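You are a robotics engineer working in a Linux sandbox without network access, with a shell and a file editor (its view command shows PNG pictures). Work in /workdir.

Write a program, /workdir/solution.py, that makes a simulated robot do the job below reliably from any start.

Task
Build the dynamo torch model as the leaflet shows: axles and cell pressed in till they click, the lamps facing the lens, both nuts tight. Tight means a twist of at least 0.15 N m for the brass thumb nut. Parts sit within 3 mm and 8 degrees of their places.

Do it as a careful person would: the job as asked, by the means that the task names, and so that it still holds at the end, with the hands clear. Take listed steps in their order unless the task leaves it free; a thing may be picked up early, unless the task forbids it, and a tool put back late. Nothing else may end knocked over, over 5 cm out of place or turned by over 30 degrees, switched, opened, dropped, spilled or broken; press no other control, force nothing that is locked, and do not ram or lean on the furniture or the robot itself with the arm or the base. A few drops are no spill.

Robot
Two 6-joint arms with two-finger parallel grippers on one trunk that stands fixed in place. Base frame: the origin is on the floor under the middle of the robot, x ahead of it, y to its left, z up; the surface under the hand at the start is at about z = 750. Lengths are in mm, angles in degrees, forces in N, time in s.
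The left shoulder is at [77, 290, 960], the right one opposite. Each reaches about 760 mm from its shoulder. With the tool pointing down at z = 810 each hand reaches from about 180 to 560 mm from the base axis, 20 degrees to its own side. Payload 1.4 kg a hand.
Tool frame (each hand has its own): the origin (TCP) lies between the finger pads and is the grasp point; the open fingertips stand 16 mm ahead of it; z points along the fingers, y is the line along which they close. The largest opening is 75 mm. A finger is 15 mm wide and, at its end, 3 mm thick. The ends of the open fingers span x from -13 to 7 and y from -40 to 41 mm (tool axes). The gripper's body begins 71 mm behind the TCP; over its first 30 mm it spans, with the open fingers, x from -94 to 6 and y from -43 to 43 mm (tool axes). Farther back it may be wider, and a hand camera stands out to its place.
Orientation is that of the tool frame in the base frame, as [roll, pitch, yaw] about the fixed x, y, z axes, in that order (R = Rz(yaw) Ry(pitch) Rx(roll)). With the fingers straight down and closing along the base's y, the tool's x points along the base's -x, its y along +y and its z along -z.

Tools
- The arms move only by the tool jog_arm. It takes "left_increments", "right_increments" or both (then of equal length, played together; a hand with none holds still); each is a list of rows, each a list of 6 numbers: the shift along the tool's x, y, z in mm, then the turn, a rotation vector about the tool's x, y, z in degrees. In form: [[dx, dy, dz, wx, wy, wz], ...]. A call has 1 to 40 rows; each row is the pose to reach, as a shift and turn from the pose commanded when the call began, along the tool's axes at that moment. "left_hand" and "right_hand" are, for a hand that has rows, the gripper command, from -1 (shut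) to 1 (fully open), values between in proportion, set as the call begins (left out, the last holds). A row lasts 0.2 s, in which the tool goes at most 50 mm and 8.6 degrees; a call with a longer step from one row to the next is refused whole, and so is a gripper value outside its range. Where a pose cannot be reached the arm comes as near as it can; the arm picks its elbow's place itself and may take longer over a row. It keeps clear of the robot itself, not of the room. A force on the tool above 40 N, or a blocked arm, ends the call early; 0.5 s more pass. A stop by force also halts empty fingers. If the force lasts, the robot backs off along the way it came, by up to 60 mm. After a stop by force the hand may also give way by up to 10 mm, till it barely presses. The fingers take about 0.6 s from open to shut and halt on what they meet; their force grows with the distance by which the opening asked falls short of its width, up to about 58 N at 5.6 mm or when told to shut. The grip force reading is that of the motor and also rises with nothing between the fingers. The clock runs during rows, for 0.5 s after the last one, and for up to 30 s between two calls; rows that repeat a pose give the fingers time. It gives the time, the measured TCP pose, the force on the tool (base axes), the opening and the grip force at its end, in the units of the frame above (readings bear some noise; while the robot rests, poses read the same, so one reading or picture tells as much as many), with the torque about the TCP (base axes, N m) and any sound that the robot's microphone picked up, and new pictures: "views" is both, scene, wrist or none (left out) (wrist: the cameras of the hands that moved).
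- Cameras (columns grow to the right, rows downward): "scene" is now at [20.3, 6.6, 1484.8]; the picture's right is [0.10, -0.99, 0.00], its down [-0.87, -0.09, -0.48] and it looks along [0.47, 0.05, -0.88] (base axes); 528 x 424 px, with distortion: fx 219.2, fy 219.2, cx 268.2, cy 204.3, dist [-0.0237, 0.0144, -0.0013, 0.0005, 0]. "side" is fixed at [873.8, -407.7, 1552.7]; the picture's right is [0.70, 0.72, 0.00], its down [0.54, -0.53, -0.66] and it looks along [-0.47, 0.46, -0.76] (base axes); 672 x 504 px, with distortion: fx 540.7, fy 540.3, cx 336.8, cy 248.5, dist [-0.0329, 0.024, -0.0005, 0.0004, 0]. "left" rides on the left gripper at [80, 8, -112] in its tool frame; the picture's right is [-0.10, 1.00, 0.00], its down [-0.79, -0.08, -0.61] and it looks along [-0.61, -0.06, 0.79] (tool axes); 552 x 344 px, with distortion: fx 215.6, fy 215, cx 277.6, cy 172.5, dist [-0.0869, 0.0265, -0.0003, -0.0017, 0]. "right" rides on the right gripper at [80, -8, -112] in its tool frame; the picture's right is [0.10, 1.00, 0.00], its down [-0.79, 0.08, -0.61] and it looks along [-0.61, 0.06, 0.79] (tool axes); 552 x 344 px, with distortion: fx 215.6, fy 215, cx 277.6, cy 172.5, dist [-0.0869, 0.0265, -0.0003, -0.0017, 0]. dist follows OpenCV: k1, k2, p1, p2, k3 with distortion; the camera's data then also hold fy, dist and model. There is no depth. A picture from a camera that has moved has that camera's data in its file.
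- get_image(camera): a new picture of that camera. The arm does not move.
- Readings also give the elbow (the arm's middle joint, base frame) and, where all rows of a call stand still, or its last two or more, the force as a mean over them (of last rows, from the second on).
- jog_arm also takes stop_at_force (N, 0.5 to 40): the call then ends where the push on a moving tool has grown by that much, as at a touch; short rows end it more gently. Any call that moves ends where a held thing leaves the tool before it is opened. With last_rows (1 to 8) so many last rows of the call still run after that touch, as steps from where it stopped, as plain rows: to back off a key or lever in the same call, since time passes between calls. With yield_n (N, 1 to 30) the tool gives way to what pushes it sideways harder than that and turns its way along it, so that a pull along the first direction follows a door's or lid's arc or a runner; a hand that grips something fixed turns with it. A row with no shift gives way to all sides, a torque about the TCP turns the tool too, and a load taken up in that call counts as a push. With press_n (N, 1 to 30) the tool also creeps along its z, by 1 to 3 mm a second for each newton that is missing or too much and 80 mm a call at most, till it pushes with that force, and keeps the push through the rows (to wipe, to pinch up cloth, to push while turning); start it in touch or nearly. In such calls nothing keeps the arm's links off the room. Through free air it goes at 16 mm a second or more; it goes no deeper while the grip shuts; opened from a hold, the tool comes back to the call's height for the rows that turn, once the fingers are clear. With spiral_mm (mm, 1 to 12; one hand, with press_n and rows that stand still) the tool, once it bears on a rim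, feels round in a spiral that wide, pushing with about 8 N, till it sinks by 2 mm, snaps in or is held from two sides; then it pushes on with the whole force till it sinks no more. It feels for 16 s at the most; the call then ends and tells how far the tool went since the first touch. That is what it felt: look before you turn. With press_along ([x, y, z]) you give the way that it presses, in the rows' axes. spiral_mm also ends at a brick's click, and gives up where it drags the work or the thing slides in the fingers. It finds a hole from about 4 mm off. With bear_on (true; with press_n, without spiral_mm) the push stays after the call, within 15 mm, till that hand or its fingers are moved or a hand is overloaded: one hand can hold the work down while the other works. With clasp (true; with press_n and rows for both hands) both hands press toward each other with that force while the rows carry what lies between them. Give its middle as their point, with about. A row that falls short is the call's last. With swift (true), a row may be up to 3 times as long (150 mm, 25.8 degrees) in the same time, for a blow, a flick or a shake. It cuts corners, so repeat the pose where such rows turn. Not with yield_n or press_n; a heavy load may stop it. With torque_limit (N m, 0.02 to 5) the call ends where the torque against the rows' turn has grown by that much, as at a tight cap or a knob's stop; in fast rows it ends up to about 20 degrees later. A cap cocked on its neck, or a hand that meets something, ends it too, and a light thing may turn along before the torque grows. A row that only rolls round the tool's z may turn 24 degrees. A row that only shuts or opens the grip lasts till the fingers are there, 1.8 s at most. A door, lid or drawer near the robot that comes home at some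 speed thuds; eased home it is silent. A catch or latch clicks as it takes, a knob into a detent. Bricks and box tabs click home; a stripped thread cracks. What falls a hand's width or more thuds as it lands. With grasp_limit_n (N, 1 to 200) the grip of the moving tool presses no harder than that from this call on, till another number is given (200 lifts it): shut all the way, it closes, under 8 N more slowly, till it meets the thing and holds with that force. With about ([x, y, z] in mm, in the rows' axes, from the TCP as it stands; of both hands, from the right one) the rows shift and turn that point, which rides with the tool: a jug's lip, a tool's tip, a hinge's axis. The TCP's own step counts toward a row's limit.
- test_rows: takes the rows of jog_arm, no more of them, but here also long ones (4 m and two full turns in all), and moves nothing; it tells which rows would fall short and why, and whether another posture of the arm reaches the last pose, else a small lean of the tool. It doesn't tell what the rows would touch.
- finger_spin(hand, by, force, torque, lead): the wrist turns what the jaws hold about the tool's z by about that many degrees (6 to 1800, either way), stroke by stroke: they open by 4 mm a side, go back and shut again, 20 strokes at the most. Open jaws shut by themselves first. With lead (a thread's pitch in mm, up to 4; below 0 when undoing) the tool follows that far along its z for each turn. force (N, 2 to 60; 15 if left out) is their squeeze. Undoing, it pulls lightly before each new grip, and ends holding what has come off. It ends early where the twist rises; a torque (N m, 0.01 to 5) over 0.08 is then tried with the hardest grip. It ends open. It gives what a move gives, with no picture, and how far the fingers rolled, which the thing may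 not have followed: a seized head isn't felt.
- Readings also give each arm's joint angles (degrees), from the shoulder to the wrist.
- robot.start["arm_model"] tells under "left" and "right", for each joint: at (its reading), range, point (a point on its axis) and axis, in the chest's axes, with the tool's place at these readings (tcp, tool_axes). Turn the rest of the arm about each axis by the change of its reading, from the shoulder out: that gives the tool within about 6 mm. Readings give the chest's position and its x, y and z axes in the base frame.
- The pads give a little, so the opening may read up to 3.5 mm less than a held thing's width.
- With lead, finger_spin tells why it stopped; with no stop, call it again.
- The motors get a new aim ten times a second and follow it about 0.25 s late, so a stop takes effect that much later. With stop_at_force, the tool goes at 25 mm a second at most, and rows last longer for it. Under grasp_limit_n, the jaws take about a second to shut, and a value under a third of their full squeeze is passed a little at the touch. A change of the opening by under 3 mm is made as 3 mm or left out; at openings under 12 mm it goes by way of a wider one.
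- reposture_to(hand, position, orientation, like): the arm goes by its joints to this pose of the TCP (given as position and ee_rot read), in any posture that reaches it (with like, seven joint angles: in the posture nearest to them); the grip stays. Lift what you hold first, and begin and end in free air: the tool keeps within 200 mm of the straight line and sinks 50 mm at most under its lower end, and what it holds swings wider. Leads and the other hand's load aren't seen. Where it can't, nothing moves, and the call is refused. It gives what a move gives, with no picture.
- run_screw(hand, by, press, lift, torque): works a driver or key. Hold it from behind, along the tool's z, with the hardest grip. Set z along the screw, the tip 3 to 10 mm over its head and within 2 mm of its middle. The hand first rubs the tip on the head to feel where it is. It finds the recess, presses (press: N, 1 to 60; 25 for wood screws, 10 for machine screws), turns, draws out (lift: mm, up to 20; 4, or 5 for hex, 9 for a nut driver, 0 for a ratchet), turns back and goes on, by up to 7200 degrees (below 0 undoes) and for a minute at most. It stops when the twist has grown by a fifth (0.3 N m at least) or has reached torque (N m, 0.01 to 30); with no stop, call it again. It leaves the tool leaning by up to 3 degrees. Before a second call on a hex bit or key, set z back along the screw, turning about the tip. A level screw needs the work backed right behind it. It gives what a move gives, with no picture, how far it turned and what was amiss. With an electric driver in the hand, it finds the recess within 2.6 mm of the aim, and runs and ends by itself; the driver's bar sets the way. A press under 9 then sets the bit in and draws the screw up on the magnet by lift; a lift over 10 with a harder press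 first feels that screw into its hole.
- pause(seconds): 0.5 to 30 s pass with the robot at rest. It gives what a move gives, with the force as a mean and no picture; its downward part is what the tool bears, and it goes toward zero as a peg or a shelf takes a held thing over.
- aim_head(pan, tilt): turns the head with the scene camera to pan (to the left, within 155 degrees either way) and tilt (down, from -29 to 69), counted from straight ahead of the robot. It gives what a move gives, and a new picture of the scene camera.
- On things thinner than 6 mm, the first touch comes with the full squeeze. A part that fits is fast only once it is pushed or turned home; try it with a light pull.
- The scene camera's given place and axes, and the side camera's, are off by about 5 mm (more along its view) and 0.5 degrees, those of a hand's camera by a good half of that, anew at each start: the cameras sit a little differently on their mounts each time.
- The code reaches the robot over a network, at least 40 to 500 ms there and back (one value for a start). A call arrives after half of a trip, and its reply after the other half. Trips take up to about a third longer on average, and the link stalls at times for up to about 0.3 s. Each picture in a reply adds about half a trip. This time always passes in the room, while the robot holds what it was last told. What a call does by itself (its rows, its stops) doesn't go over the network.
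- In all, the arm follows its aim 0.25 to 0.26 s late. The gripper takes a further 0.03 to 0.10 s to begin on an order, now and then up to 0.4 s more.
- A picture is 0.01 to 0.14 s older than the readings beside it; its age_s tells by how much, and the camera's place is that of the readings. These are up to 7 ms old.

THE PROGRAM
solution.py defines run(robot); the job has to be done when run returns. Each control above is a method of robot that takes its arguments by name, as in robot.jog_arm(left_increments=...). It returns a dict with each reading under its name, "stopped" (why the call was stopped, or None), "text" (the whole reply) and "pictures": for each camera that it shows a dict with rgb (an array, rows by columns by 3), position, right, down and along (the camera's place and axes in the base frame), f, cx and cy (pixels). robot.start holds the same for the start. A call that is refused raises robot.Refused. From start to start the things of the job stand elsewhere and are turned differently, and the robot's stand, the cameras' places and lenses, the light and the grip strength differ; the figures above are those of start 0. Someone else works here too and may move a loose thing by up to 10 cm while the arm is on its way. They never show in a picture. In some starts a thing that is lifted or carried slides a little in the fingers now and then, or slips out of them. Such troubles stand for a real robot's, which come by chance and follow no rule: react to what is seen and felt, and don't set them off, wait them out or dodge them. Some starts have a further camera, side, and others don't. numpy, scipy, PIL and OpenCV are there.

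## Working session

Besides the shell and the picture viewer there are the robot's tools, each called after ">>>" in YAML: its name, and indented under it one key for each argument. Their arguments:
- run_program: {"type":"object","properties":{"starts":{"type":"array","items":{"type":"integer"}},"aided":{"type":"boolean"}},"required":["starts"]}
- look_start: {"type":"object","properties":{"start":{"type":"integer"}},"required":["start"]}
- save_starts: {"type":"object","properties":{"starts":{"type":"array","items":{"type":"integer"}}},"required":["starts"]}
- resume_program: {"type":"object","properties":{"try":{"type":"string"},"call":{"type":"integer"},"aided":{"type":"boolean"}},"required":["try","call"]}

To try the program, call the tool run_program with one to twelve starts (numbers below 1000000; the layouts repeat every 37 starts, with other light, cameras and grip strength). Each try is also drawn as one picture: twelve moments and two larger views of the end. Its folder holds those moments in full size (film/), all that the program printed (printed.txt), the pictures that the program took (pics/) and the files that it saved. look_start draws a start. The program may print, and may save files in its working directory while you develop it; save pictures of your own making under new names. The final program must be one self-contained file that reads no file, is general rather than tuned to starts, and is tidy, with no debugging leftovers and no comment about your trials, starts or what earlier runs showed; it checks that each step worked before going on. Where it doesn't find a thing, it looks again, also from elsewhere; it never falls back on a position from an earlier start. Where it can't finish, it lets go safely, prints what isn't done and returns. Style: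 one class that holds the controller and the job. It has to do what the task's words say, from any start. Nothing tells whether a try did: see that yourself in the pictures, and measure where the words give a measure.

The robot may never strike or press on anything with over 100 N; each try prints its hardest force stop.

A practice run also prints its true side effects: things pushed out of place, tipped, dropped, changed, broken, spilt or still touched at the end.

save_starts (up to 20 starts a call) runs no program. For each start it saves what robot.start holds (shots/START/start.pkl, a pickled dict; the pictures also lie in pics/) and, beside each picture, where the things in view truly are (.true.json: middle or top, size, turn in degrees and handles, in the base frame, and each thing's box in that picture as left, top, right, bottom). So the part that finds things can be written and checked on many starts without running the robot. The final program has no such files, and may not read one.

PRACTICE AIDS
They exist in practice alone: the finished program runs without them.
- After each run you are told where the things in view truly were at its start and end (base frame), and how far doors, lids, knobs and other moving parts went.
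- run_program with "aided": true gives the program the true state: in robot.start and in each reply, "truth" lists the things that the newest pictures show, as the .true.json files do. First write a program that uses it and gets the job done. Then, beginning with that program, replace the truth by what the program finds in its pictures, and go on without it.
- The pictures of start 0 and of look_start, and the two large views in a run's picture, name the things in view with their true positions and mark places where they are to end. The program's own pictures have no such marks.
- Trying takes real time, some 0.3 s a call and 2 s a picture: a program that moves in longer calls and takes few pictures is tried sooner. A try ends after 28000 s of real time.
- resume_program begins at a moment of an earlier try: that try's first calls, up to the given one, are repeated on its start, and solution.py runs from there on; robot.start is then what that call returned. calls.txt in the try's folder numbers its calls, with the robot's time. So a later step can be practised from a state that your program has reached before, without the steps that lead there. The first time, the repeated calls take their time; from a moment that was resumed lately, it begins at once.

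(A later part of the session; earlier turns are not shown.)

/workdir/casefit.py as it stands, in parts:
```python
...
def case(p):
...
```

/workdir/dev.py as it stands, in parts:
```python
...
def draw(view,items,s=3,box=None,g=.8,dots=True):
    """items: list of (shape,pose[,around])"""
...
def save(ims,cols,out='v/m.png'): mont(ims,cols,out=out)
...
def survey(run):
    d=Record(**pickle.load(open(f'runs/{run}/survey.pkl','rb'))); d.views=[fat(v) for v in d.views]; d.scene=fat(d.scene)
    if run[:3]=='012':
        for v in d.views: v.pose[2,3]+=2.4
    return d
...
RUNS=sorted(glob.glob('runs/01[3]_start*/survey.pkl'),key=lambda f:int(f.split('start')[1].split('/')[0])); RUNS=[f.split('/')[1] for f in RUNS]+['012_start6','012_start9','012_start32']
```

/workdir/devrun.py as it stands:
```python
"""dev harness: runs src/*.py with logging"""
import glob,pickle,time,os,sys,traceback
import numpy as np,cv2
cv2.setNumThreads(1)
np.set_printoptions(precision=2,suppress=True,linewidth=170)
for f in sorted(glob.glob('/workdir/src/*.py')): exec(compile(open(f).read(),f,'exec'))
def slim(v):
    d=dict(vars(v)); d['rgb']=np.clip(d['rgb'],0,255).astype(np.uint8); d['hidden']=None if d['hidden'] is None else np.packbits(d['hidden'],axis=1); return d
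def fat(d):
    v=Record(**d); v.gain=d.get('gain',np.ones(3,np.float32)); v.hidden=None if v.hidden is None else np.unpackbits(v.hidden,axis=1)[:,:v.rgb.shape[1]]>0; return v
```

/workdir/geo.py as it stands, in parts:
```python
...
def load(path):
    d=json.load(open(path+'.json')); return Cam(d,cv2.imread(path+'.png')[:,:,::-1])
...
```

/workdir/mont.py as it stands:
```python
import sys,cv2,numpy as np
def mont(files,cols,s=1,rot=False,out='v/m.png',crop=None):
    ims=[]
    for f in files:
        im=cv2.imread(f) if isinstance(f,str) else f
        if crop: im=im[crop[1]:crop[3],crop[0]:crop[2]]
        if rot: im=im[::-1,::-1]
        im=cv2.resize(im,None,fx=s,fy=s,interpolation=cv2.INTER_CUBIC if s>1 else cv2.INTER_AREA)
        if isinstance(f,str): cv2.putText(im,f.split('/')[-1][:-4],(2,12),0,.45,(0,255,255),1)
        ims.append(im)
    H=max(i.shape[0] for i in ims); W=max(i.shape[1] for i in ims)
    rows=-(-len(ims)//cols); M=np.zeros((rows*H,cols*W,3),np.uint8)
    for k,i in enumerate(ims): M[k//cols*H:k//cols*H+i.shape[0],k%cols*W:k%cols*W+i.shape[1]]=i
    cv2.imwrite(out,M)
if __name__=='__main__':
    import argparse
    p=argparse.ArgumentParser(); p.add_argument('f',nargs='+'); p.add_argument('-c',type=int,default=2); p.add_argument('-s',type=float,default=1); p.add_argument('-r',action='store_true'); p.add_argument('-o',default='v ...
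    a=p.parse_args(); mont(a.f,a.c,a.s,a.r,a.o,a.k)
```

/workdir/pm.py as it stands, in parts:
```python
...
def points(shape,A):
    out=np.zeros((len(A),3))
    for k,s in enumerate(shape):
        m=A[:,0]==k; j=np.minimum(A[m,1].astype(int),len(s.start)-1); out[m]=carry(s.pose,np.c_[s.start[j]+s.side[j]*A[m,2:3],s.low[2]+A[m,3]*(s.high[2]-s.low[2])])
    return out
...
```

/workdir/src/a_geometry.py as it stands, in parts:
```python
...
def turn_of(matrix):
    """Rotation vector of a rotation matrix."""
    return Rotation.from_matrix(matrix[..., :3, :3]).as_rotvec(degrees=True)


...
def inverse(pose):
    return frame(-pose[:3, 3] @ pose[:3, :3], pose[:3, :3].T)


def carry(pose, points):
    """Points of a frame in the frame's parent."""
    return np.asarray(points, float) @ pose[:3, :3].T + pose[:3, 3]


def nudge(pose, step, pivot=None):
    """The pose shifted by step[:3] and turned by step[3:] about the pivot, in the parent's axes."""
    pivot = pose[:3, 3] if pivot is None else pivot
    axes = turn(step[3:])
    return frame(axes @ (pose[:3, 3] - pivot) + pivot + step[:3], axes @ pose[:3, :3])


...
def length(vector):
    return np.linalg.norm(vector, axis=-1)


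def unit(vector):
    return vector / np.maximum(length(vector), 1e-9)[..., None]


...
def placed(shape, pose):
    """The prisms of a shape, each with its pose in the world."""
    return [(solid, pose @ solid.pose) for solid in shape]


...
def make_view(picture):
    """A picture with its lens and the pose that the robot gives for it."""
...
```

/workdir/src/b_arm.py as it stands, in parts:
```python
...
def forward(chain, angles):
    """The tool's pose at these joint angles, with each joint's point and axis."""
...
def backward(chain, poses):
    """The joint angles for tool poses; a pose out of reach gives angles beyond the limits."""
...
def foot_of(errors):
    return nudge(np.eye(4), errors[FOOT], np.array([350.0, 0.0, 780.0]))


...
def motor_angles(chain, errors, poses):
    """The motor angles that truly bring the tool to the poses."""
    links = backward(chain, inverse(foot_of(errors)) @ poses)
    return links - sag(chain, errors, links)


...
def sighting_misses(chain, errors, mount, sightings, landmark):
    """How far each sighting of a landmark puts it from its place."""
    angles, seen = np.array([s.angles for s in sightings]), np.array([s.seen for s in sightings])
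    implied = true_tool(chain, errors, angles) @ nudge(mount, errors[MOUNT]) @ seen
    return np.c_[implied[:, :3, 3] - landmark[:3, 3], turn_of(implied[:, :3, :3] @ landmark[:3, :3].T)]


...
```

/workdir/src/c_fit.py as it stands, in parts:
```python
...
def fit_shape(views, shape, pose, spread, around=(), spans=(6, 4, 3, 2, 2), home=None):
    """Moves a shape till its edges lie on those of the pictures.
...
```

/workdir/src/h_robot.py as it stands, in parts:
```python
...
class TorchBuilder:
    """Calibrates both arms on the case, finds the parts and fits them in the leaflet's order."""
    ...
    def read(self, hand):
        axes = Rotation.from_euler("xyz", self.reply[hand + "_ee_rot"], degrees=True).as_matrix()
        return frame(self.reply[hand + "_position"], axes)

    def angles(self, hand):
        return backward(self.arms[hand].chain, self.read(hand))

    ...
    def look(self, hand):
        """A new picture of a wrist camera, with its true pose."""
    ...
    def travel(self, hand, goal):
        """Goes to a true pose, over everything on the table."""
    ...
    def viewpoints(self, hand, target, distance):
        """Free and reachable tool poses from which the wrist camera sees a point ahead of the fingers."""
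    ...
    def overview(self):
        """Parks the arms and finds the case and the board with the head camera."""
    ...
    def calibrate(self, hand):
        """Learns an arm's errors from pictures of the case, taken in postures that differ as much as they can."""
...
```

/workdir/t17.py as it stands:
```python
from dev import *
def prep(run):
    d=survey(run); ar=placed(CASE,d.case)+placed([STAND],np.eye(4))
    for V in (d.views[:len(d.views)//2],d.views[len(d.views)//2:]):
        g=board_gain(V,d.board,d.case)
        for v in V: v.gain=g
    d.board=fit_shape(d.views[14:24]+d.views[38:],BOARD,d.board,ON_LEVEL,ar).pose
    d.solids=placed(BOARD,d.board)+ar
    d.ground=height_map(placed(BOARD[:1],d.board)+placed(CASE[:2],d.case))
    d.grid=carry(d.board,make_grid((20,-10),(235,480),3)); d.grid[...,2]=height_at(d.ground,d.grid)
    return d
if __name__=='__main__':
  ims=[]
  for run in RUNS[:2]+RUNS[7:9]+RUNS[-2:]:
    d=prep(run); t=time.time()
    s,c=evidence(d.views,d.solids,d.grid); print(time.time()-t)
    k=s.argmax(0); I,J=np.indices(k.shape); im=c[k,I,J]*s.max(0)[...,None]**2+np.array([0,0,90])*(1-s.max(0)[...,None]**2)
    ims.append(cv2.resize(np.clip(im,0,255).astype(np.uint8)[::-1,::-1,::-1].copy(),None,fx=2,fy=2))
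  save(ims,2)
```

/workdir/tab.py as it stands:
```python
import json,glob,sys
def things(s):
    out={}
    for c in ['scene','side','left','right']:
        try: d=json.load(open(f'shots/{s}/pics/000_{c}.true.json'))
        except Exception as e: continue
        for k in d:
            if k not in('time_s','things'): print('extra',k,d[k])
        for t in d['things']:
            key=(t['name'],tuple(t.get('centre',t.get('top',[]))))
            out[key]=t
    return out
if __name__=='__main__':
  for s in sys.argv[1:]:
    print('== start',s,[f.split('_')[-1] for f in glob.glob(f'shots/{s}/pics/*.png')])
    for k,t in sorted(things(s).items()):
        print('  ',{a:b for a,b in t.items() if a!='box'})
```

View /workdir/v/m.png

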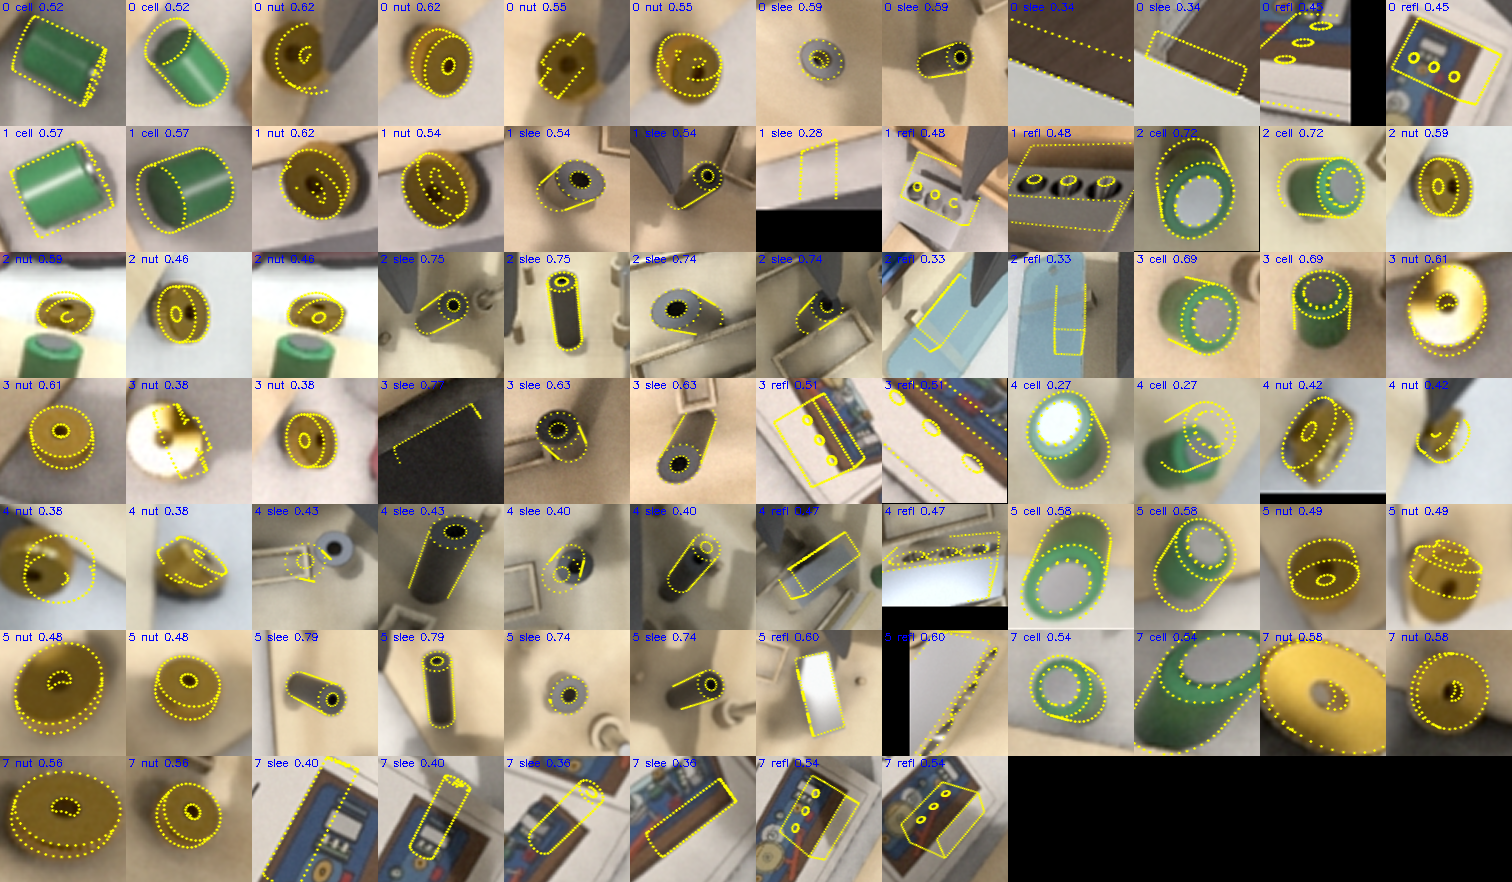

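```bash
cd /workdir && cat > t20.py <<'E'
from t18 import *
for run in (RUNS[4],RUNS[1]):
  d=prep(run)
  for h,V in (('right',d.views[24:38]),):
    a=d.arms[h]; S=[Record(angles=v.angles,seen=inverse(v.pose)@d.case) for v in V]
    m=sighting_misses(a.chain,a.errors,a.mount,S,d.case)
    for v,x in zip(V,m):
        f=fit_shape([v],CASE,d.case,(5,5,5,1,1,1),placed(BOARD[:1],d.board))
        print(v.angles.round(),x,'%.2f %d'%(f.share,f.count), np.sqrt(np.diag(np.linalg.inv(f.information))))
    print(a.errors.reshape(4,6))
E
python t20.py
```

```text
[35. 34. 63. 68. 92. 99.] [-0.96  0.56 -0.74  0.27  0.54  0.  ] 0.78 700 [0.18 0.17 0.45 0.2  0.24 0.1 ]
[ 43.  45.  45.  71.  92. 100.] [-0.57  1.13  0.02  0.2   0.36 -0.02] 0.77 658 [0.13 0.12 0.28 0.16 0.2  0.07]
[ 54.  32.  75.  61. 117. 103.] [ 0.63 -0.27 -0.41 -0.05 -0.17 -0.01] 0.83 717 [0.26 0.14 0.27 0.13 0.15 0.13]
[ 48.  18. 102.  31. 111. 102.] [ 1.85 -0.7  -0.06 -0.08 -0.28 -0.26] 0.85 687 [0.28 0.17 0.35 0.16 0.17 0.12]
[ 28.  24. 108.  10.  67.  99.] [-0.12 -0.44 -0.27 -0.02  0.13 -0.13] 0.81 684 [0.09 0.11 0.21 0.11 0.17 0.06]
[ 7. 54. 56. 67. 51. 37.] [ 4.29  0.14 -0.03 -0.11 -0.09  0.12] 0.89 926 [0.12 0.15 0.22 0.09 0.17 0.06]
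[ 33.  33.  84.  33.  61. -48.] [-0.69  0.7  -0.75 -0.09  0.01  0.12] 0.77 572 [0.08 0.24 0.17 0.08 0.1  0.06]
[ 65.  41.  88.  21. 121. -86.] [-1.31  0.77  1.58 -0.    0.19  0.07] 0.87 858 [0.08 0.07 0.14 0.1  0.13 0.04]
[ 44.  10. 125.  10.  87. -97.] [ 1.23 -0.61  0.53  0.01 -0.04 -0.06] 0.85 893 [0.1  0.12 0.17 0.08 0.12 0.05]
[ 57.  59.  39.  77. 102. -90.] [-0.34 -0.75  0.17 -0.17  0.22  0.09] 0.85 887 [0.07 0.07 0.11 0.09 0.12 0.03]
[ 38.  56.  43.  61.  56. -66.] [ 7.13  0.85  1.44  0.34 -0.59 -0.02] 0.73 361 [0.15 0.29 0.27 0.13 0.17 0.1 ]
[  45.   39.   70.   66.   90. -112.] [-0.44 -0.18  0.51 -0.17 -0.19  0.22] 0.84 1017 [0.07 0.05 0.12 0.07 0.14 0.04]
[ 59.  59.  41.  62. 126.  19.] [-1.35  0.05 -0.92  0.01 -0.02  0.02] 0.79 705 [0.15 0.08 0.14 0.09 0.11 0.08]
[49. 46. 64. 40. 91.  1.] [ 0.18 -1.16 -0.24 -0.    0.02 -0.22] 0.76 688 [0.14 0.07 0.15 0.08 0.09 0.09]
[[-1.3  -0.29  1.    4.81  0.2   2.55]
 [-0.    0.07 -0.13  0.11  0.4   0.  ]
 [-2.84  0.5   1.89 -0.09 -0.19  0.02]
 [21.91  2.96  0.82  0.32 -0.39  0.87]]
[50. 39. 56. 71. 92. 99.] [-0.49 -0.02 -0.63 -0.02  0.6  -0.02] 0.85 816 [0.15 0.12 0.29 0.14 0.19 0.07]
[ 46.  50.  39.  72.  76. 100.] [ 0.8   0.39  0.01  0.15 -0.03 -0.11] 0.87 705 [0.1  0.1  0.19 0.16 0.19 0.05]
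[ 32.  34.  72.  66.  63. 107.] [ 0.02 -0.57  0.72 -0.16 -0.55 -0.09] 0.88 654 [0.11 0.14 0.35 0.25 0.26 0.06]
[ 36.  24. 101.  31.  67. 113.] [-1.67  0.75 -0.36 -0.02 -0.06  0.23] 0.92 675 [0.1  0.1  0.26 0.17 0.23 0.06]
[ 61.  28.  89.  25. 102.  71.] [ 0.97 -0.32 -0.27  0.13  0.16 -0.07] 0.88 564 [0.16 0.09 0.15 0.09 0.12 0.08]
[ 73.  54.  44.  74. 117.  -4.] [-0.01  0.26 -0.02 -0.   -0.18  0.26] 0.89 785 [0.18 0.14 0.25 0.11 0.15 0.07]
[ 45.  45.  62.  56.  53. -60.] [ 0.45  0.41  0.29  0.07  0.04 -0.18] 0.73 653 [0.15 0.23 0.21 0.08 0.11 0.07]
[  75.   39.   87.   30.  107. -105.] [-0.42  0.35  0.93  0.09  0.16  0.05] 0.86 649 [0.07 0.08 0.11 0.07 0.11 0.04]
[ 47.  10. 121.  15.  64. -76.] [ 1.02 -0.25 -0.66 -0.05 -0.1  -0.06] 0.84 467 [0.12 0.24 0.2  0.09 0.15 0.08]
[ 53.  31.  91.  30.  74. -51.] [-0.74  0.85 -0.53  0.08 -0.17  0.15] 0.77 826 [0.07 0.12 0.12 0.07 0.1  0.05]
[ 64.  60.  33.  66.  81. -62.] [-1.13 -1.52 -2.5  -0.36 -0.14 -0.05] 0.85 553 [0.15 0.18 0.39 0.19 0.15 0.09]
[ 68.  17. 129.  -0. 110. -95.] [-0.82 -0.    0.65 -0.13  0.26  0.01] 0.88 550 [0.13 0.13 0.22 0.09 0.16 0.06]
[  70.   46.   61.   66.  100. -100.] [ 0.82 -0.67  0.57 -0.01 -0.01 -0.06] 0.87 1094 [0.07 0.07 0.09 0.07 0.1  0.03]
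[50. 48. 65. 37. 71. 42.] [ 0.62 -0.13  0.49  0.18  0.36 -0.  ] 0.74 886 [0.09 0.05 0.12 0.06 0.09 0.04]
[[-0.34  0.64  0.86  1.62  1.45 -4.79]
 [-0.   -0.   -0.03 -0.06 -0.06  0.  ]
 [ 0.11 -1.17 -1.33  0.3  -0.19 -0.02]
 [16.86 13.08  2.93 -0.35 -0.84  0.2 ]]
```

```bash
cd /workdir && cat > t21.py <<'E'
from t18 import *
D=[]
for run in RUNS[:12]:
    d=survey(run)
    for h,V in (('left',d.views[:14]),('right',d.views[24:38])):
        a=d.arms[h]; assert all(v.hand==h for v in V)
        D.append(Record(run=run,h=h,a=a,case=d.case,angles=np.array([v.angles for v in V]),seen=np.array([inverse(v.pose)@d.case for v in V])))
pickle.dump(D,open('cal.pkl','wb'))
E
python t21.py; cat > t22.py <<'E'
import os; os.environ['OPENBLAS_NUM_THREADS']='1'
from dev import *
D=pickle.load(open('cal.pkl','rb'))
def torque(chain,angles):
    e=np.zeros(24); e[GIVE]=1; return sag(chain,e,angles)
EXT={'none':(0,0),'scale':(6,.02),'lash':(6,.3),'links':(6,2.),'sincos':(12,1.),'focal':(1,.01),'tilt':(18,.3),'give':(6,.5)}
def miss(d,x,ext):
    e=x[:24]*ERROR_SPREAD; p=x[24:]*EXT[ext][1]; ch=copy.copy(d.a.chain); q=d.angles+sag(ch,e,d.angles); seen=d.seen
    if ext=='scale': q=q+p*(d.angles-d.angles.mean(0))
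    if ext=='lash': q=q+p*np.tanh(d.T/.05)
    if ext=='give': q=q+p*d.T
    if ext=='sincos': q=q+p[:6]*np.sin(np.radians(d.angles))+p[6:]*np.cos(np.radians(d.angles))
    if ext=='links':
        ch.points=ch.points.copy(); ch.points[1,0]+=p[0]; ch.points[2,2]+=p[1]; ch.points[3,0]+=p[2]; ch.points[4,2]+=p[3]; ch.points[4,1]+=p[4]; ch.points[5,0]+=p[5]
    if ext=='tilt': ch.axes=unit(ch.axes+np.radians(p.reshape(6,3)))
    if ext=='focal': seen=seen.copy(); seen[:,2,3]*=1+p[0]
    im=foot_of(e)@forward(ch,q)[0]@nudge(d.a.mount,e[MOUNT])@seen
    return np.c_[im[:,:3,3]-d.case[:3,3],turn_of(im[:,:3,:3]@d.case[:3,:3].T)]
W=np.array([.6,.6,.6,.15,.15,.15])
for d in D: d.T=torque(d.a.chain,d.angles)
for ext in EXT:
    R=[];L=[];P=[]
    for d in D:
        n=24+EXT[ext][0]; r=least_squares(lambda x:np.r_[(miss(d,x,ext)/W).ravel(),x],np.r_[d.a.errors/ERROR_SPREAD,np.zeros(n-24)],max_nfev=6)
        m=miss(d,r.x,ext); J=r.jac; C=np.linalg.inv(J.T@J); loo=np.array([np.linalg.solve(np.eye(6)-J[6*k:6*k+6]@C@J[6*k:6*k+6].T,m[k]/W)*W for k in range(len(m))])
        R.append(m[:,:3].std()); L.append(np.sqrt((loo[:,:3]**2).mean())); P.append(r.x)
    print(ext,'rms %.2f loo %.2f'%(np.mean(R),np.mean(L)),'start4R %.2f'%R[9],'par mean',np.mean(P,0)[24:]*EXT[ext][1],'sd',np.std(P,0)[24:]*EXT[ext][1])
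    if ext=='none': print((np.mean(P,0)*ERROR_SPREAD).reshape(4,6),(np.std(P,0)*ERROR_SPREAD).reshape(4,6),np.array(R),miss(D[9],P[9],ext)[:,:3].T,sep='\n')
E
time python t22.py
```

```text
none rms 0.58 loo 0.81 start4R 1.36 par mean [] sd []
[[-0.3   0.14  0.39  1.06  0.05  0.3 ]
 [ 0.    0.05 -0.02  0.26  0.26  0.  ]
 [ 0.89  0.13 -2.3   0.06 -0.1  -0.01]
 [ 8.12  3.16  1.58 -0.1  -0.75 -0.14]]
[[0.53 0.53 0.47 1.84 1.3  2.48]
 [0.   0.02 0.05 0.2  0.29 0.  ]
 [2.48 2.37 3.   0.2  0.17 0.05]
 [7.87 4.08 2.38 0.25 0.27 0.46]]
[0.48 0.75 0.45 0.76 0.48 0.51 0.46 0.58 0.46 1.36 0.52 0.74 0.51 0.44 0.44 0.7  0.41 0.57 0.47 0.74 0.4  0.65 0.51 0.53]
[[-1.46 -1.33  0.64  1.99 -0.53  2.93 -1.91 -1.55  1.05 -1.24  5.19 -1.27 -1.72 -0.85]
 [ 0.24  0.92 -0.64 -0.69  0.43  0.79  1.28  0.71 -0.39 -1.57  1.14 -0.75 -0.48 -0.99]
 [-1.04 -0.26 -0.13  0.29 -0.17 -0.48 -0.85  1.9   0.65  0.02  1.18  0.26 -0.92 -0.48]]
scale rms 0.55 loo 0.83 start4R 1.31 par mean [-0.  0.  0.  0. -0. -0.] sd [0.   0.01 0.   0.   0.01 0.  ]
lash rms 0.54 loo 0.79 start4R 1.26 par mean [0.   0.   0.   0.07 0.11 0.09] sd [0.   0.01 0.   0.07 0.09 0.04]
links rms 0.55 loo 0.85 start4R 1.30 par mean [-0.85  0.49  0.46 -0.43 -0.11  0.77] sd [0.74 0.65 0.63 1.05 0.5  0.98]
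sincos rms 0.50 loo 0.85 start4R 1.21 par mean [ 0.12  0.38  0.03  0.36  0.12 -0.01  0.16  0.   -0.21  0.14  0.14 -0.03] sd [0.46 0.26 0.4  0.44 0.51 0.07 0.46 0.46 0.17 0.51 0.3  0.07]
focal rms 0.57 loo 0.82 start4R 1.34 par mean [-0.] sd [0.]
tilt rms 0.52 loo 0.86 start4R 1.16 par mean [ 0.02  0.01 -0.    0.05 -0.   -0.05  0.04 -0.   -0.06 -0.01 -0.   -0.01  0.   -0.04  0.02  0.03 -0.01 -0.  ] sd [0.31 0.17 0.   0.13 0.   0.14 0.1  0.   0.12 0.15 0.   0.11 0.   0.09 0.08 0.08 0.11 0.  ]
give rms 0.58 loo 0.82 start4R 1.35 par mean [ 0.    0.06 -0.03  0.18  0.19  0.27] sd [0.   0.03 0.08 0.13 0.21 0.13]
real	0m17.704s
user	0m17.655s
sys	0m0.044s
```

```bash
cd /workdir && cat > t23.py <<'E'
exec(open('t22.py').read().split('for ext in EXT')[0])
rows=[]
for d in D:
    m=miss(d,d.a.errors/ERROR_SPREAD,'none')
    for k in range(14): rows.append((length(m[k,:3]),d.run[9:],d.h[0],k,d.angles[k].round(),m[k],d.seen[k][:3,3].round(),d.T[k]))
rows.sort(key=lambda r:-r[0])
for r in rows[:14]: print(*r[1:6],r[7])
E
python t23.py; sed -n 30,50p runs/013_start4/calls.txt | cut -c1-200
```

```text
4 r 10 [ 38.  56.  43.  61.  56. -66.] [ 7.13  0.85  1.44  0.34 -0.59 -0.02] [ 0.   10.41  4.81  0.62  0.28  0.01]
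4 r 5 [ 7. 54. 56. 67. 51. 37.] [ 4.29  0.14 -0.03 -0.11 -0.09  0.12] [ 0.    9.77  4.33  0.15  0.48 -0.06]
8 r 1 [34. 56. 35. 68. 64. 97.] [ 2.85  2.67 -0.45 -0.   -0.07  0.36] [ 0.   10.39  4.78  0.67  0.37 -0.03]
0 r 9 [  36.   63.   33.   78.   63. -107.] [-2.04 -0.81 -2.44 -0.29  0.19  0.06] [ 0.   10.53  4.53  0.36  0.21  0.03]
1 r 10 [ 64.  60.  33.  66.  81. -62.] [-1.13 -1.52 -2.5  -0.36 -0.14 -0.05] [ 0.   10.6   4.78  0.65  0.    0.03]
5 r 8 [19. 44. 85. 31. 57. 79.] [-1.94  1.33  0.35 -0.03  0.23  0.36] [ 0.    9.09  4.4   0.6   0.43 -0.05]
11 r 9 [  45.   57.   38.   78.   63. -110.] [-1.99  0.98 -0.83 -0.09 -0.04  0.07] [ 0.   10.18  4.53  0.37  0.22  0.03]
4 r 7 [ 65.  41.  88.  21. 121. -86.] [-1.31  0.77  1.58 -0.    0.19  0.07] [ 0.    9.05  4.6   0.81 -0.38  0.06]
4 r 3 [ 48.  18. 102.  31. 111. 102.] [ 1.85 -0.7  -0.06 -0.08 -0.28 -0.26] [ 0.    7.01  4.95  0.91 -0.12 -0.06]
5 r 6 [29. 73. 28. 65. 54. 67.] [ 0.85  0.13  1.69  0.12 -0.15  0.01] [ 0.   11.06  4.63  0.43  0.47 -0.05]
12 r 13 [ 64.  55.  45.  46. 111.  33.] [ 1.23 -1.3  -0.6   0.02 -0.15 -0.16] [ 0.   10.62  5.1   0.9  -0.16 -0.01]
11 r 0 [ 47.  43.  48.  74.  92. 100.] [-1.4   1.15  0.46 -0.01  0.52  0.  ] [ 0.    9.27  4.67  0.56  0.08 -0.03]
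1 r 3 [ 36.  24. 101.  31.  67. 113.] [-1.67  0.75 -0.36 -0.02 -0.06  0.23] [ 0.    7.44  4.66  0.76  0.33 -0.02]
10 r 4 [ 64.  57.  31.  72. 110.  72.] [ 1.28 -1.04 -0.81  0.03 -0.02 -0.07] [ 0.   10.32  4.68  0.64 -0.13 -0.02]
30 63.1 s jog_arm
31 63.5 s get_image
32 67.7 s jog_arm
33 68.1 s get_image
34 70.5 s jog_arm
35 70.8 s get_image
36 74.0 s jog_arm
37 74.4 s get_image
38 77.3 s jog_arm
39 77.6 s get_image
40 81.9 s jog_arm
41 82.3 s get_image
42 85.0 s jog_arm
43 85.3 s get_image
44 88.2 s jog_arm
45 88.5 s get_image
46 90.8 s jog_arm
47 91.2 s get_image
48 93.6 s jog_arm
49 94.0 s get_image
50 97.0 s jog_arm
```

```bash
cd /workdir && cat > solution.py <<'E'
import os; os.environ['OPENBLAS_NUM_THREADS']='1'
exec(open('/workdir/devrun.py').read())
def run(robot):
    b=TorchBuilder(robot); b.overview(); h='right'; b.calibrate(h); a=b.arms[h]; rng=np.random.default_rng(1); out=[]
    for k in range(70):
        target=carry(b.case,(rng.uniform(-40,90),10,FLOOR)); P=b.viewpoints(h,target,rng.uniform(220,300))
        P=P[unit(P[:,:3]@a.mount[:,3]-target)[:,2]>.6]
        if not len(P): continue
        q=motor_angles(a.chain,a.errors,P); i=np.argmin(np.abs(q[:,4]-rng.uniform(40,130))+rng.uniform(0,12,len(q)))
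        b.travel(h,P[i]); r0=b.read(h); v=b.look(h)
        f=fit_shape([v],CASE,b.case,(15,15,15,4,4,4),placed(BOARD[:1],b.board),(10,8,6,4,3,2,2))
        out.append(dict(angles=v.angles,seen=inverse(v.pose)@f.pose,share=f.share,count=f.count,joints=b.reply[h+'_joint angles'],creep=gap(b.read(h),r0),aim=backward(a.chain,a.aim),cam=inverse(b.read(h))@make_view(b.reply['pictures'][h]).pose,force=b.reply[h+'_wrist_force']))
    pickle.dump((out,a,b.case),open('many.pkl','wb'))
E
```

```text
(no output)
```

>>> run_program:
  starts: [4]
  aided: true

```text
start 4: the program ran to its end; ended at 370 s after 178 calls; force stops 0; side effects: none; picture: runs/014_start4/film.png
truly, at the start (base frame, mm): torch model case middle [455.0, 45.0, 805.0], turned -90.0 degrees; toothed lever middle [366.0, 313.0, 765.0], turned -90.0 degrees; black pinion middle [265.0, 375.0, 761.0], turned 90.0 degrees; copper coil middle [492.0, 260.0, 766.0], turned -90.0 degrees; model flywheel middle [606.0, 237.0, 766.0], turned 126.0 degrees; short white pinion middle [443.0, 293.0, 767.0], turned 176.0 degrees; yellow gear middle [546.0, 363.0, 769.0], turned 93.0 degrees; red switch block middle [318.0, -134.0, 770.0], turned 136.0 degrees; lamp board middle [397.0, -191.0, 780.0], turned -156.0 degrees; model reflector middle [446.0, -260.0, 778.0], turned 79.0 degrees; model lens middle [437.0, -295.0, 780.0], turned -90.0 degrees; spacer sleeve middle [483.0, -165.0, 784.0], turned 140.0 degrees; spacer sleeve middle [489.0, -216.0, 784.0], turned 33.0 degrees; clear cover middle [592.0, 45.0, 776.0], turned -90.0 degrees; steel axle middle [587.0, -170.0, 787.0], turned -90.0 degrees; steel axle middle [587.0, -225.0, 787.0], turned -90.0 degrees
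truly, at the end (base frame, mm): torch model case middle [455.0, 45.0, 805.0], turned -90.0 degrees; toothed lever middle [366.0, 313.0, 765.0], turned -90.0 degrees; black pinion middle [265.0, 375.0, 761.0], turned 90.0 degrees; copper coil middle [492.0, 260.0, 766.0], turned -90.0 degrees; model flywheel middle [606.0, 237.0, 766.0], turned 126.0 degrees; short white pinion middle [443.0, 293.0, 767.0], turned 176.0 degrees; yellow gear middle [546.0, 363.0, 769.0], turned 93.0 degrees; red switch block middle [318.0, -134.0, 770.0], turned 136.0 degrees; lamp board middle [397.0, -191.0, 780.0], turned -156.0 degrees; model reflector middle [446.0, -260.0, 778.0], turned 79.0 degrees; model lens middle [437.0, -295.0, 780.0], turned -90.0 degrees; spacer sleeve middle [483.0, -165.0, 784.0], turned 140.0 degrees; spacer sleeve middle [489.0, -216.0, 784.0], turned 33.0 degrees; clear cover middle [592.0, 45.0, 776.0], turned -90.0 degrees; steel axle middle [587.0, -170.0, 787.0], turned -90.0 degrees; steel axle middle [587.0, -225.0, 787.0], turned -90.0 degrees
```

```bash
cd /workdir && cat > t24.py <<'E'
exec(open('t22.py').read().split('for ext in EXT')[0])
out,a,case=pickle.load(open('runs/014_start4/many.pkl','rb')); out=[o for o in out if o['share']>.6]
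d=Record(a=a,case=case,angles=np.array([o['angles'] for o in out]),seen=np.array([o['seen'] for o in out])); d.T=torque(a.chain,d.angles)
J=np.array([o['joints'] for o in out]); print('joint diff',np.abs(J[:,MOVING_JOINTS]-d.angles).max(0),'J3',np.abs(J[:,2]).max(),'creep',np.abs([o['creep'] for o in out]).max(0),'cam',np.array([gap(o['cam'],a.mount) for o in out]).std(0))
for ext in EXT:
    n=24+EXT[ext][0]; r=least_squares(lambda x:np.r_[(miss(d,x,ext)/W).ravel(),x],np.r_[d.a.errors/ERROR_SPREAD,np.zeros(n-24)],max_nfev=10)
    m=miss(d,r.x,ext); print(ext,m.std(0),r.x[24:]*EXT[ext][1])
    if ext=='none': M=m; print((r.x*ERROR_SPREAD).reshape(4,6))
for k in np.argsort(-length(M[:,:3]))[:10]: print(k,d.angles[k].round(),M[k],out[k]['count'].round(),(J[k,MOVING_JOINTS]-d.angles[k]))
E
python t24.py
```

```text
joint diff [0.08 0.12 0.21 0.17 0.1  0.12] J3 0.0 creep [0. 0. 0. 0. 0. 0.] cam [1.43 0.98 0.72 0.07 0.07 0.05]
none [1.71 0.99 0.77 0.17 0.29 0.15] []
[[-1.26  0.26  0.73  5.62  0.12  2.62]
 [-0.    0.07 -0.35  0.57  0.17  0.  ]
 [-2.48  0.17  3.58 -0.1  -0.29  0.03]
 [21.    1.98  0.02  0.46 -0.64  0.88]]
scale [1.68 0.98 0.73 0.17 0.28 0.15] [-0.    0.02  0.    0.    0.   -0.  ]
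lash [1.69 0.95 0.76 0.17 0.27 0.14] [-0.    0.    0.01  0.51  0.15  0.16]
links [1.66 0.94 0.72 0.18 0.29 0.15] [-2.77  0.87 -1.19  3.08 -0.43 -3.38]
sincos [1.51 0.96 0.68 0.18 0.27 0.15] [-0.29  0.18 -1.07 -0.85 -0.01 -0.07 -0.   -0.03 -0.26 -0.72 -0.09 -0.1 ]
focal [1.71 0.99 0.77 0.17 0.29 0.15] [-0.]
tilt [1.59 0.91 0.69 0.16 0.28 0.18] [-0.06  0.12 -0.   -0.14 -0.   -0.12  0.43 -0.   -0.05  0.25 -0.    0.17  0.   -0.15  0.1  -0.09 -0.06  0.  ]
give [1.7  0.98 0.76 0.17 0.28 0.14] [-0.    0.07 -0.39  0.38  0.14  1.44]
5 [33. 52. 36. 73. 77.  6.] [5.83 0.59 2.64 0.26 0.1  0.22] 400.0 [ 0.04 -0.   -0.08 -0.01 -0.02 -0.02]
13 [20. 56. 50. 66. 52. 44.] [ 5.08  0.99  1.52  0.19 -0.45  0.09] 747.0 [-0.02 -0.06 -0.06  0.09 -0.07 -0.08]
21 [ 17.  51.  52.  68.  52. -39.] [ 4.43  0.4   1.45  0.16 -0.24 -0.06] 443.0 [-0.02  0.02 -0.13  0.06 -0.03  0.02]
50 [ 22.  51.  51.  71.  58. -21.] [ 3.66  0.23  1.06  0.12 -0.09 -0.11] 422.0 [-0.02 -0.03 -0.05 -0.04 -0.01 -0.  ]
35 [ 22.  48.  52.  70.  50. -66.] [ 3.3   0.38  0.82  0.15 -0.16  0.03] 620.0 [ 0.05 -0.1   0.11 -0.17 -0.    0.05]
20 [19. 54. 58. 61. 52. 45.] [ 3.22  0.6   0.83  0.16 -0.3  -0.02] 802.0 [ 0.04  0.08 -0.21  0.14 -0.03 -0.08]
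53 [12. 46. 52. 71. 60.  8.] [3.08 0.23 1.25 0.08 0.06 0.  ] 420.0 [-0.01 -0.02 -0.09  0.05  0.04  0.02]
51 [39. 48. 56. 52. 91. 52.] [-3.09  0.35 -1.08 -0.06  0.26  0.12] 497.0 [ 0.04  0.02 -0.15  0.08  0.   -0.03]
55 [ 65.  58.  50.  72. 127. -37.] [-1.05 -2.78 -0.57 -0.    0.04  0.07] 824.0 [ 0.03  0.03 -0.05 -0.07 -0.02  0.04]
10 [ 48.  15. 102.  34. 112. 103.] [ 2.25 -1.48  0.56 -0.07 -0.31 -0.34] 665.0 [-0.   -0.03 -0.05  0.07  0.01  0.01]
```

```bash
cd /workdir && cat > t25.py <<'E'
exec(open('t22.py').read().split('for ext in EXT')[0])
out,a,case=pickle.load(open('runs/014_start4/many.pkl','rb')); out=[o for o in out if o['share']>.6]
ang=np.array([o['angles'] for o in out]); seen=np.array([o['seen'] for o in out]); cam=np.array([o['cam'] for o in out]); read=forward(a.chain,ang)[0]
dev_=np.array([gap(c,a.mount) for c in cam]); base=np.einsum('nij,nj->ni',read[:,:3,:3],dev_[:,:3])
J=np.array([o['joints'] for o in out])[:,MOVING_JOINTS]
for name,A in(('read',ang),('joints',J),('camera',backward(a.chain,read@cam@inverse(a.mount)))):
    d=Record(a=a,case=case,angles=A,seen=seen)
    r=least_squares(lambda x:np.r_[(miss(d,x,'none')/W).ravel(),x],d.a.errors/ERROR_SPREAD,max_nfev=10); m=miss(d,r.x,'none'); print(name,m.std(0),(r.x*ERROR_SPREAD)[:18])
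    if name=='read': M=m
for k in list(np.argsort(-length(M[:,:3]))[:8])+[0,1,2,3]: print(ang[k].round(),M[k,:3],base[k],dev_[k])
E
python t25.py
```

```text
read [1.71 0.99 0.77 0.17 0.29 0.15] [-1.26  0.26  0.73  5.62  0.12  2.62 -0.    0.07 -0.35  0.57  0.17  0.   -2.48  0.17  3.58 -0.1  -0.29  0.03]
joints [1.78 1.04 0.89 0.17 0.3  0.15] [-1.27  0.2   1.01  5.67  0.14  2.61 -0.    0.07 -0.41  0.58  0.19  0.   -2.42  0.17  3.44 -0.11 -0.29  0.03]
camera [1.69 0.96 0.73 0.16 0.28 0.13] [-1.16  0.15  1.    5.66  0.18  2.59  0.    0.07 -0.41  0.59  0.1   0.   -4.27 -0.59  3.47 -0.22 -0.26  0.04]
[33. 52. 36. 73. 77.  6.] [5.83 0.59 2.64] [-0.28 -1.26 -0.14] [ 0.83 -0.93 -0.38  0.   -0.02  0.04]
[20. 56. 50. 66. 52. 44.] [5.08 0.99 1.52] [ 0.42 -0.26  1.38] [ 0.01  0.71 -1.28 -0.01  0.05 -0.03]
[ 17.  51.  52.  68.  52. -39.] [4.43 0.4  1.45] [ 0.14 -1.94 -0.39] [ 1.44 -1.   -0.93  0.06 -0.09  0.02]
[ 22.  51.  51.  71.  58. -21.] [3.66 0.23 1.06] [-0.12 -1.54 -0.31] [ 1.14 -0.93 -0.55  0.02 -0.1  -0.07]
[ 22.  48.  52.  70.  50. -66.] [3.3  0.38 0.82] [ 0.77 -2.59 -0.87] [ 2.53 -0.65 -1.1   0.22 -0.17  0.05]
[19. 54. 58. 61. 52. 45.] [3.22 0.6  0.83] [0.6  0.12 1.35] [-0.06  1.06 -1.03  0.05  0.03 -0.03]
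[12. 46. 52. 71. 60.  8.] [3.08 0.23 1.25] [-0.39 -0.51  0.58] [ 0.37 -0.09 -0.78  0.05 -0.06 -0.02]
[39. 48. 56. 52. 91. 52.] [-3.09  0.35 -1.08] [0.29 0.17 0.52] [-0.37  0.37 -0.34 -0.05 -0.06  0.06]
[ 19.  40.  63.  59.  54. -24.] [-0.32 -0.59 -0.03] [ 0.06 -1.33 -0.39] [ 0.92 -0.88 -0.56  0.02 -0.05  0.08]
[29. 51. 55. 60. 72. 64.] [-0.27  1.99  0.16] [0.71 0.51 1.08] [-0.16  1.14 -0.77 -0.01  0.05 -0.03]
[ 49.  13. 106.  21. 106.  67.] [0.26 1.18 1.06] [ 0.46  0.65 -0.34] [ 0.12  0.48  0.72  0.1  -0.03  0.05]
[17. 41. 68. 54. 60. -3.] [-1.71 -0.39 -0.62] [-0.59 -1.07 -0.08] [ 0.89 -0.6  -0.59  0.02 -0.06  0.02]
```

```bash
cd /workdir && cat > t26.py <<'E'
from t18 import *
d=prep(RUNS[4]); a=d.arms['right']; ims=[]
for k in (29,34):
    v=d.views[k]; print(v.pose[:3,3],v.pose[:3,2],v.opening)
    ims.append(draw(v,[(CASE,d.case,placed(BOARD[:1],d.board)),(BOARD,d.board,placed(CASE,d.case))],1.4))
for k in range(38,48):
    v=d.views[k]; f=fit_shape([v],BOARD,d.board,(6,6,3,.3,.3,.3),placed(CASE,d.case)+placed([STAND],np.eye(4)),(10,8,6,4,3,2,2)); print(v.angles.round(),gap(f.pose,d.board),f.share.round(2),f.count.round())
save(ims,2)
E
python t26.py
```

```text
[ 452.02 -166.71 1014.15] [ 0.45  0.28 -0.85] 74.9
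[509.44 -50.32 934.78] [-0.32  0.91 -0.26] 74.9
[ 72.  35.  95.  58. 119.  -2.] [-0.48  0.76 -0.09 -0.21  0.14  0.54] 0.72 213.0
[ 27.  48.  69.  78.  64. -20.] [-1.87 -0.33 -2.46 -0.15  0.12  0.48] 0.62 206.0
[-15.  38.  89.  75.  71. -35.] [-4.69 -2.95  1.92 -0.34 -0.02  0.4 ] 0.61 204.0
[ 32.  29. 106.  62. 115.  15.] [-4.1   1.19 -0.73 -0.16  0.26  0.69] 0.67 221.0
[ 23.  42.  82.  60. 121.  -9.] [-2.32 -1.25 -0.46 -0.04  0.23  0.37] 0.59 231.0
[ -7.  42.  66.  71.  71. -55.] [-0.01 -2.59  1.07 -0.29  0.29  0.09] 0.56 333.0
[  0.  50.  53.  62.  81. -49.] [ 5.25  1.08  0.11 -0.23 -0.11  0.69] 0.57 342.0
[ 29.  71.  34.  72. 128. -42.] [-2.64  2.8   0.87 -0.    0.    0.13] 0.27 143.0
[ 40.  50.  63.  41. 112. -48.] [ 2.44 -5.38  1.33  0.03 -0.04 -0.  ] 0.2 34.0
[  18.   53.   51.   59.   74. -109.] [ 9.18 -1.67  8.38 -0.4  -0.01 -0.04] 0.23 103.0
```

View /workdir/v/m.png

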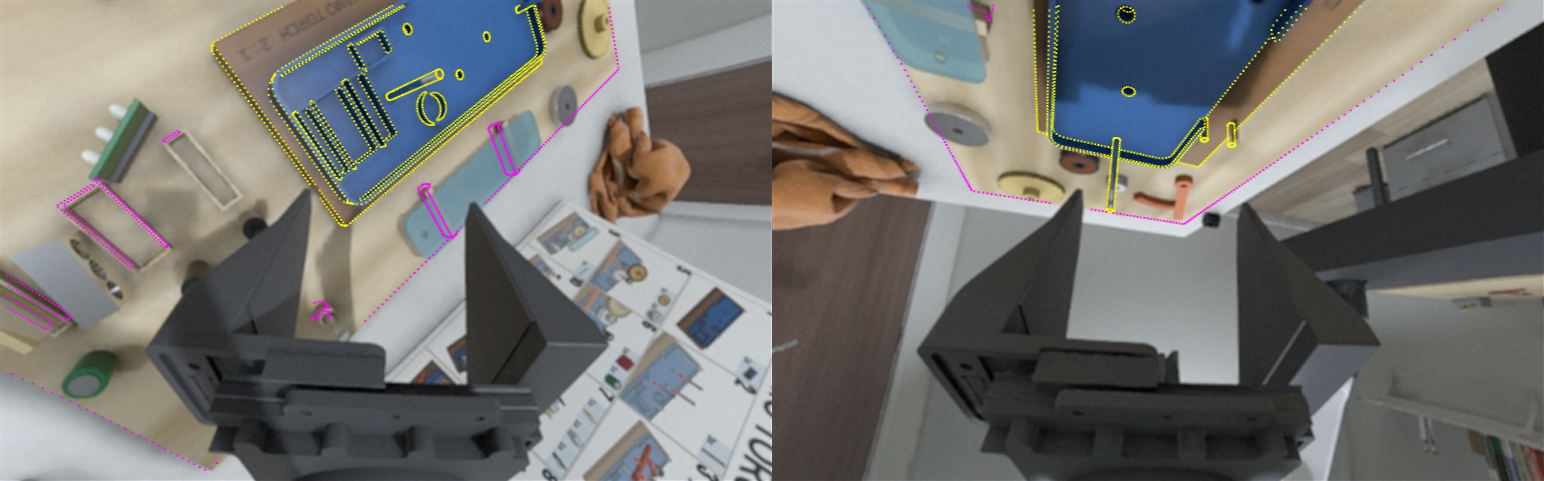

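```bash
cd /workdir && cat > t27.py <<'E'
exec(open('t22.py').read().split('for ext in EXT')[0])
out,a,case=pickle.load(open('runs/014_start4/many.pkl','rb')); out=[o for o in out if o['share']>.6]
ang=np.array([o['angles'] for o in out]); seen=np.array([o['seen'] for o in out]); read=forward(a.chain,ang)[0]
def model(x,kind):
    e=x[:24]*ERROR_SPREAD; T=forward(a.chain,ang+sag(a.chain,e,ang))[0]; v=T[:,:3,3]-read[:,:3,3]-x[24:27]*15; n=length(v); L=np.exp(x[27])*10
    g={'hard':np.minimum(1,L/n),'tanh':L*np.tanh(n/L)/n,'none':n*0+1,'soft':1/np.sqrt(1+(n/L)**2)}[kind]
    T[:,:3,3]=read[:,:3,3]+v*g[:,None]
    im=foot_of(e)@T@nudge(a.mount,e[MOUNT])@seen
    return np.c_[im[:,:3,3]-case[:3,3],turn_of(im[:,:3,:3]@case[:3,:3].T)],v,n
for kind in('none','hard','tanh','soft'):
  best=None
  for L in(0,.6):
    x0=np.r_[a.errors/ERROR_SPREAD,0,0,0,L]; x0[24:27]=model(x0,kind)[1].mean(0)/15; x0[18:21]+=x0[24:27]*15/ERROR_SPREAD[18:21]
    r=least_squares(lambda x:np.r_[(model(x,kind)[0]/W).ravel(),x],x0,max_nfev=40)
    if best is None or r.cost<best.cost: best=r
  r=best; m,v,n=model(r.x,kind); print(kind,round(r.cost),m.std(0),'e0',r.x[24:27]*15,'L %.1f'%(np.exp(r.x[27])*10),np.percentile(n,[0,25,50,75,100]),'\n   ',(r.x[:24]*ERROR_SPREAD))
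  if kind=='none':
      for k in np.argsort(-length(m[:,:3]))[:12]: print(ang[k].round(),read[k,:3,3].round(),m[k,:3],v[k]-v.mean(0))
E
python t27.py
```

```text
none 655 [1.71 0.99 0.77 0.17 0.29 0.15] e0 [-16.59   0.63   0.15] L 10.0 [ 8.62 14.5  19.54 22.72 26.94] 
    [-0.7   0.25  0.74  5.62  0.12  2.62 -0.    0.07 -0.35  0.57  0.17  0.   -2.48  0.17  3.57 -0.1  -0.29  0.03  7.38 -0.24  0.    0.47 -0.64  0.32]
[33. 52. 36. 73. 77.  6.] [464.  11. 957.] [5.83 0.59 2.64] [-4.06 -0.08  1.38]
[20. 56. 50. 66. 52. 44.] [471. -15. 910.] [5.09 0.99 1.51] [0.29 5.82 5.21]
[ 17.  51.  52.  68.  52. -39.] [492. -80. 906.] [4.43 0.4  1.45] [-6.57  4.6   5.31]
[ 22.  51.  51.  71.  58. -21.] [466. -57. 911.] [3.66 0.23 1.06] [-5.59  3.77  6.41]
[ 22.  48.  52.  70.  50. -66.] [485. -43. 925.] [3.31 0.38 0.82] [-6.16  1.98  2.98]
[19. 54. 58. 61. 52. 45.] [472. -27. 897.] [3.22 0.6  0.83] [0.1  6.18 5.25]
[12. 46. 52. 71. 60.  8.] [ 488. -115.  948.] [3.08 0.23 1.25] [-5.24  7.4   6.22]
[39. 48. 56. 52. 91. 52.] [461.  66. 910.] [-3.09  0.35 -1.08] [-0.07 -1.41 -1.8 ]
[ 65.  58.  50.  72. 127. -37.] [364.  66. 889.] [-1.05 -2.78 -0.57] [ 7.09 -4.33  6.56]
[ 48.  15. 102.  34. 112. 103.] [381.  28. 949.] [ 2.25 -1.48  0.56] [ 4.9  -1.53 -3.19]
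[ 21.  32.  77.  50.  53. -49.] [466. -64. 940.] [-2.19  1.42 -0.67] [-5.62  3.52  1.6 ]
[34. 49. 61. 51. 75. 81.] [458.  68. 894.] [-2.22  1.18 -0.69] [ 1.35  0.61 -1.31]
hard 656 [1.71 0.99 0.77 0.17 0.29 0.15] e0 [-20.    -1.72  -2.45] L 26.0 [ 7.27 12.27 17.63 21.42 25.96] 
    [-0.72  0.25  0.74  5.62  0.12  2.62  0.    0.07 -0.35  0.57  0.17  0.   -2.48  0.18  3.57 -0.1  -0.29  0.03  3.92 -2.52 -2.66  0.47 -0.64  0.34]
tanh 646 [1.68 0.95 0.78 0.17 0.29 0.15] e0 [-12.06  12.61  -8.26] L 44.6 [12.03 18.86 21.14 22.98 26.95] 
    [ 1.14 -0.24  0.76  5.85  0.09  2.5  -0.    0.09 -0.35  0.66  0.15  0.   -2.29  0.68  4.14 -0.1  -0.3   0.16 21.96  1.73 -9.69  0.44 -0.64 -1.51]
soft 647 [1.68 0.95 0.78 0.17 0.29 0.15] e0 [-12.35  12.55  -8.24] L 53.4 [11.75 18.58 20.89 22.72 26.73] 
    [ 1.16 -0.24  0.76  5.84  0.09  2.51 -0.    0.09 -0.35  0.66  0.15  0.   -2.29  0.67  4.14 -0.1  -0.3   0.16 21.8   1.57 -9.64  0.44 -0.64 -1.54]
```

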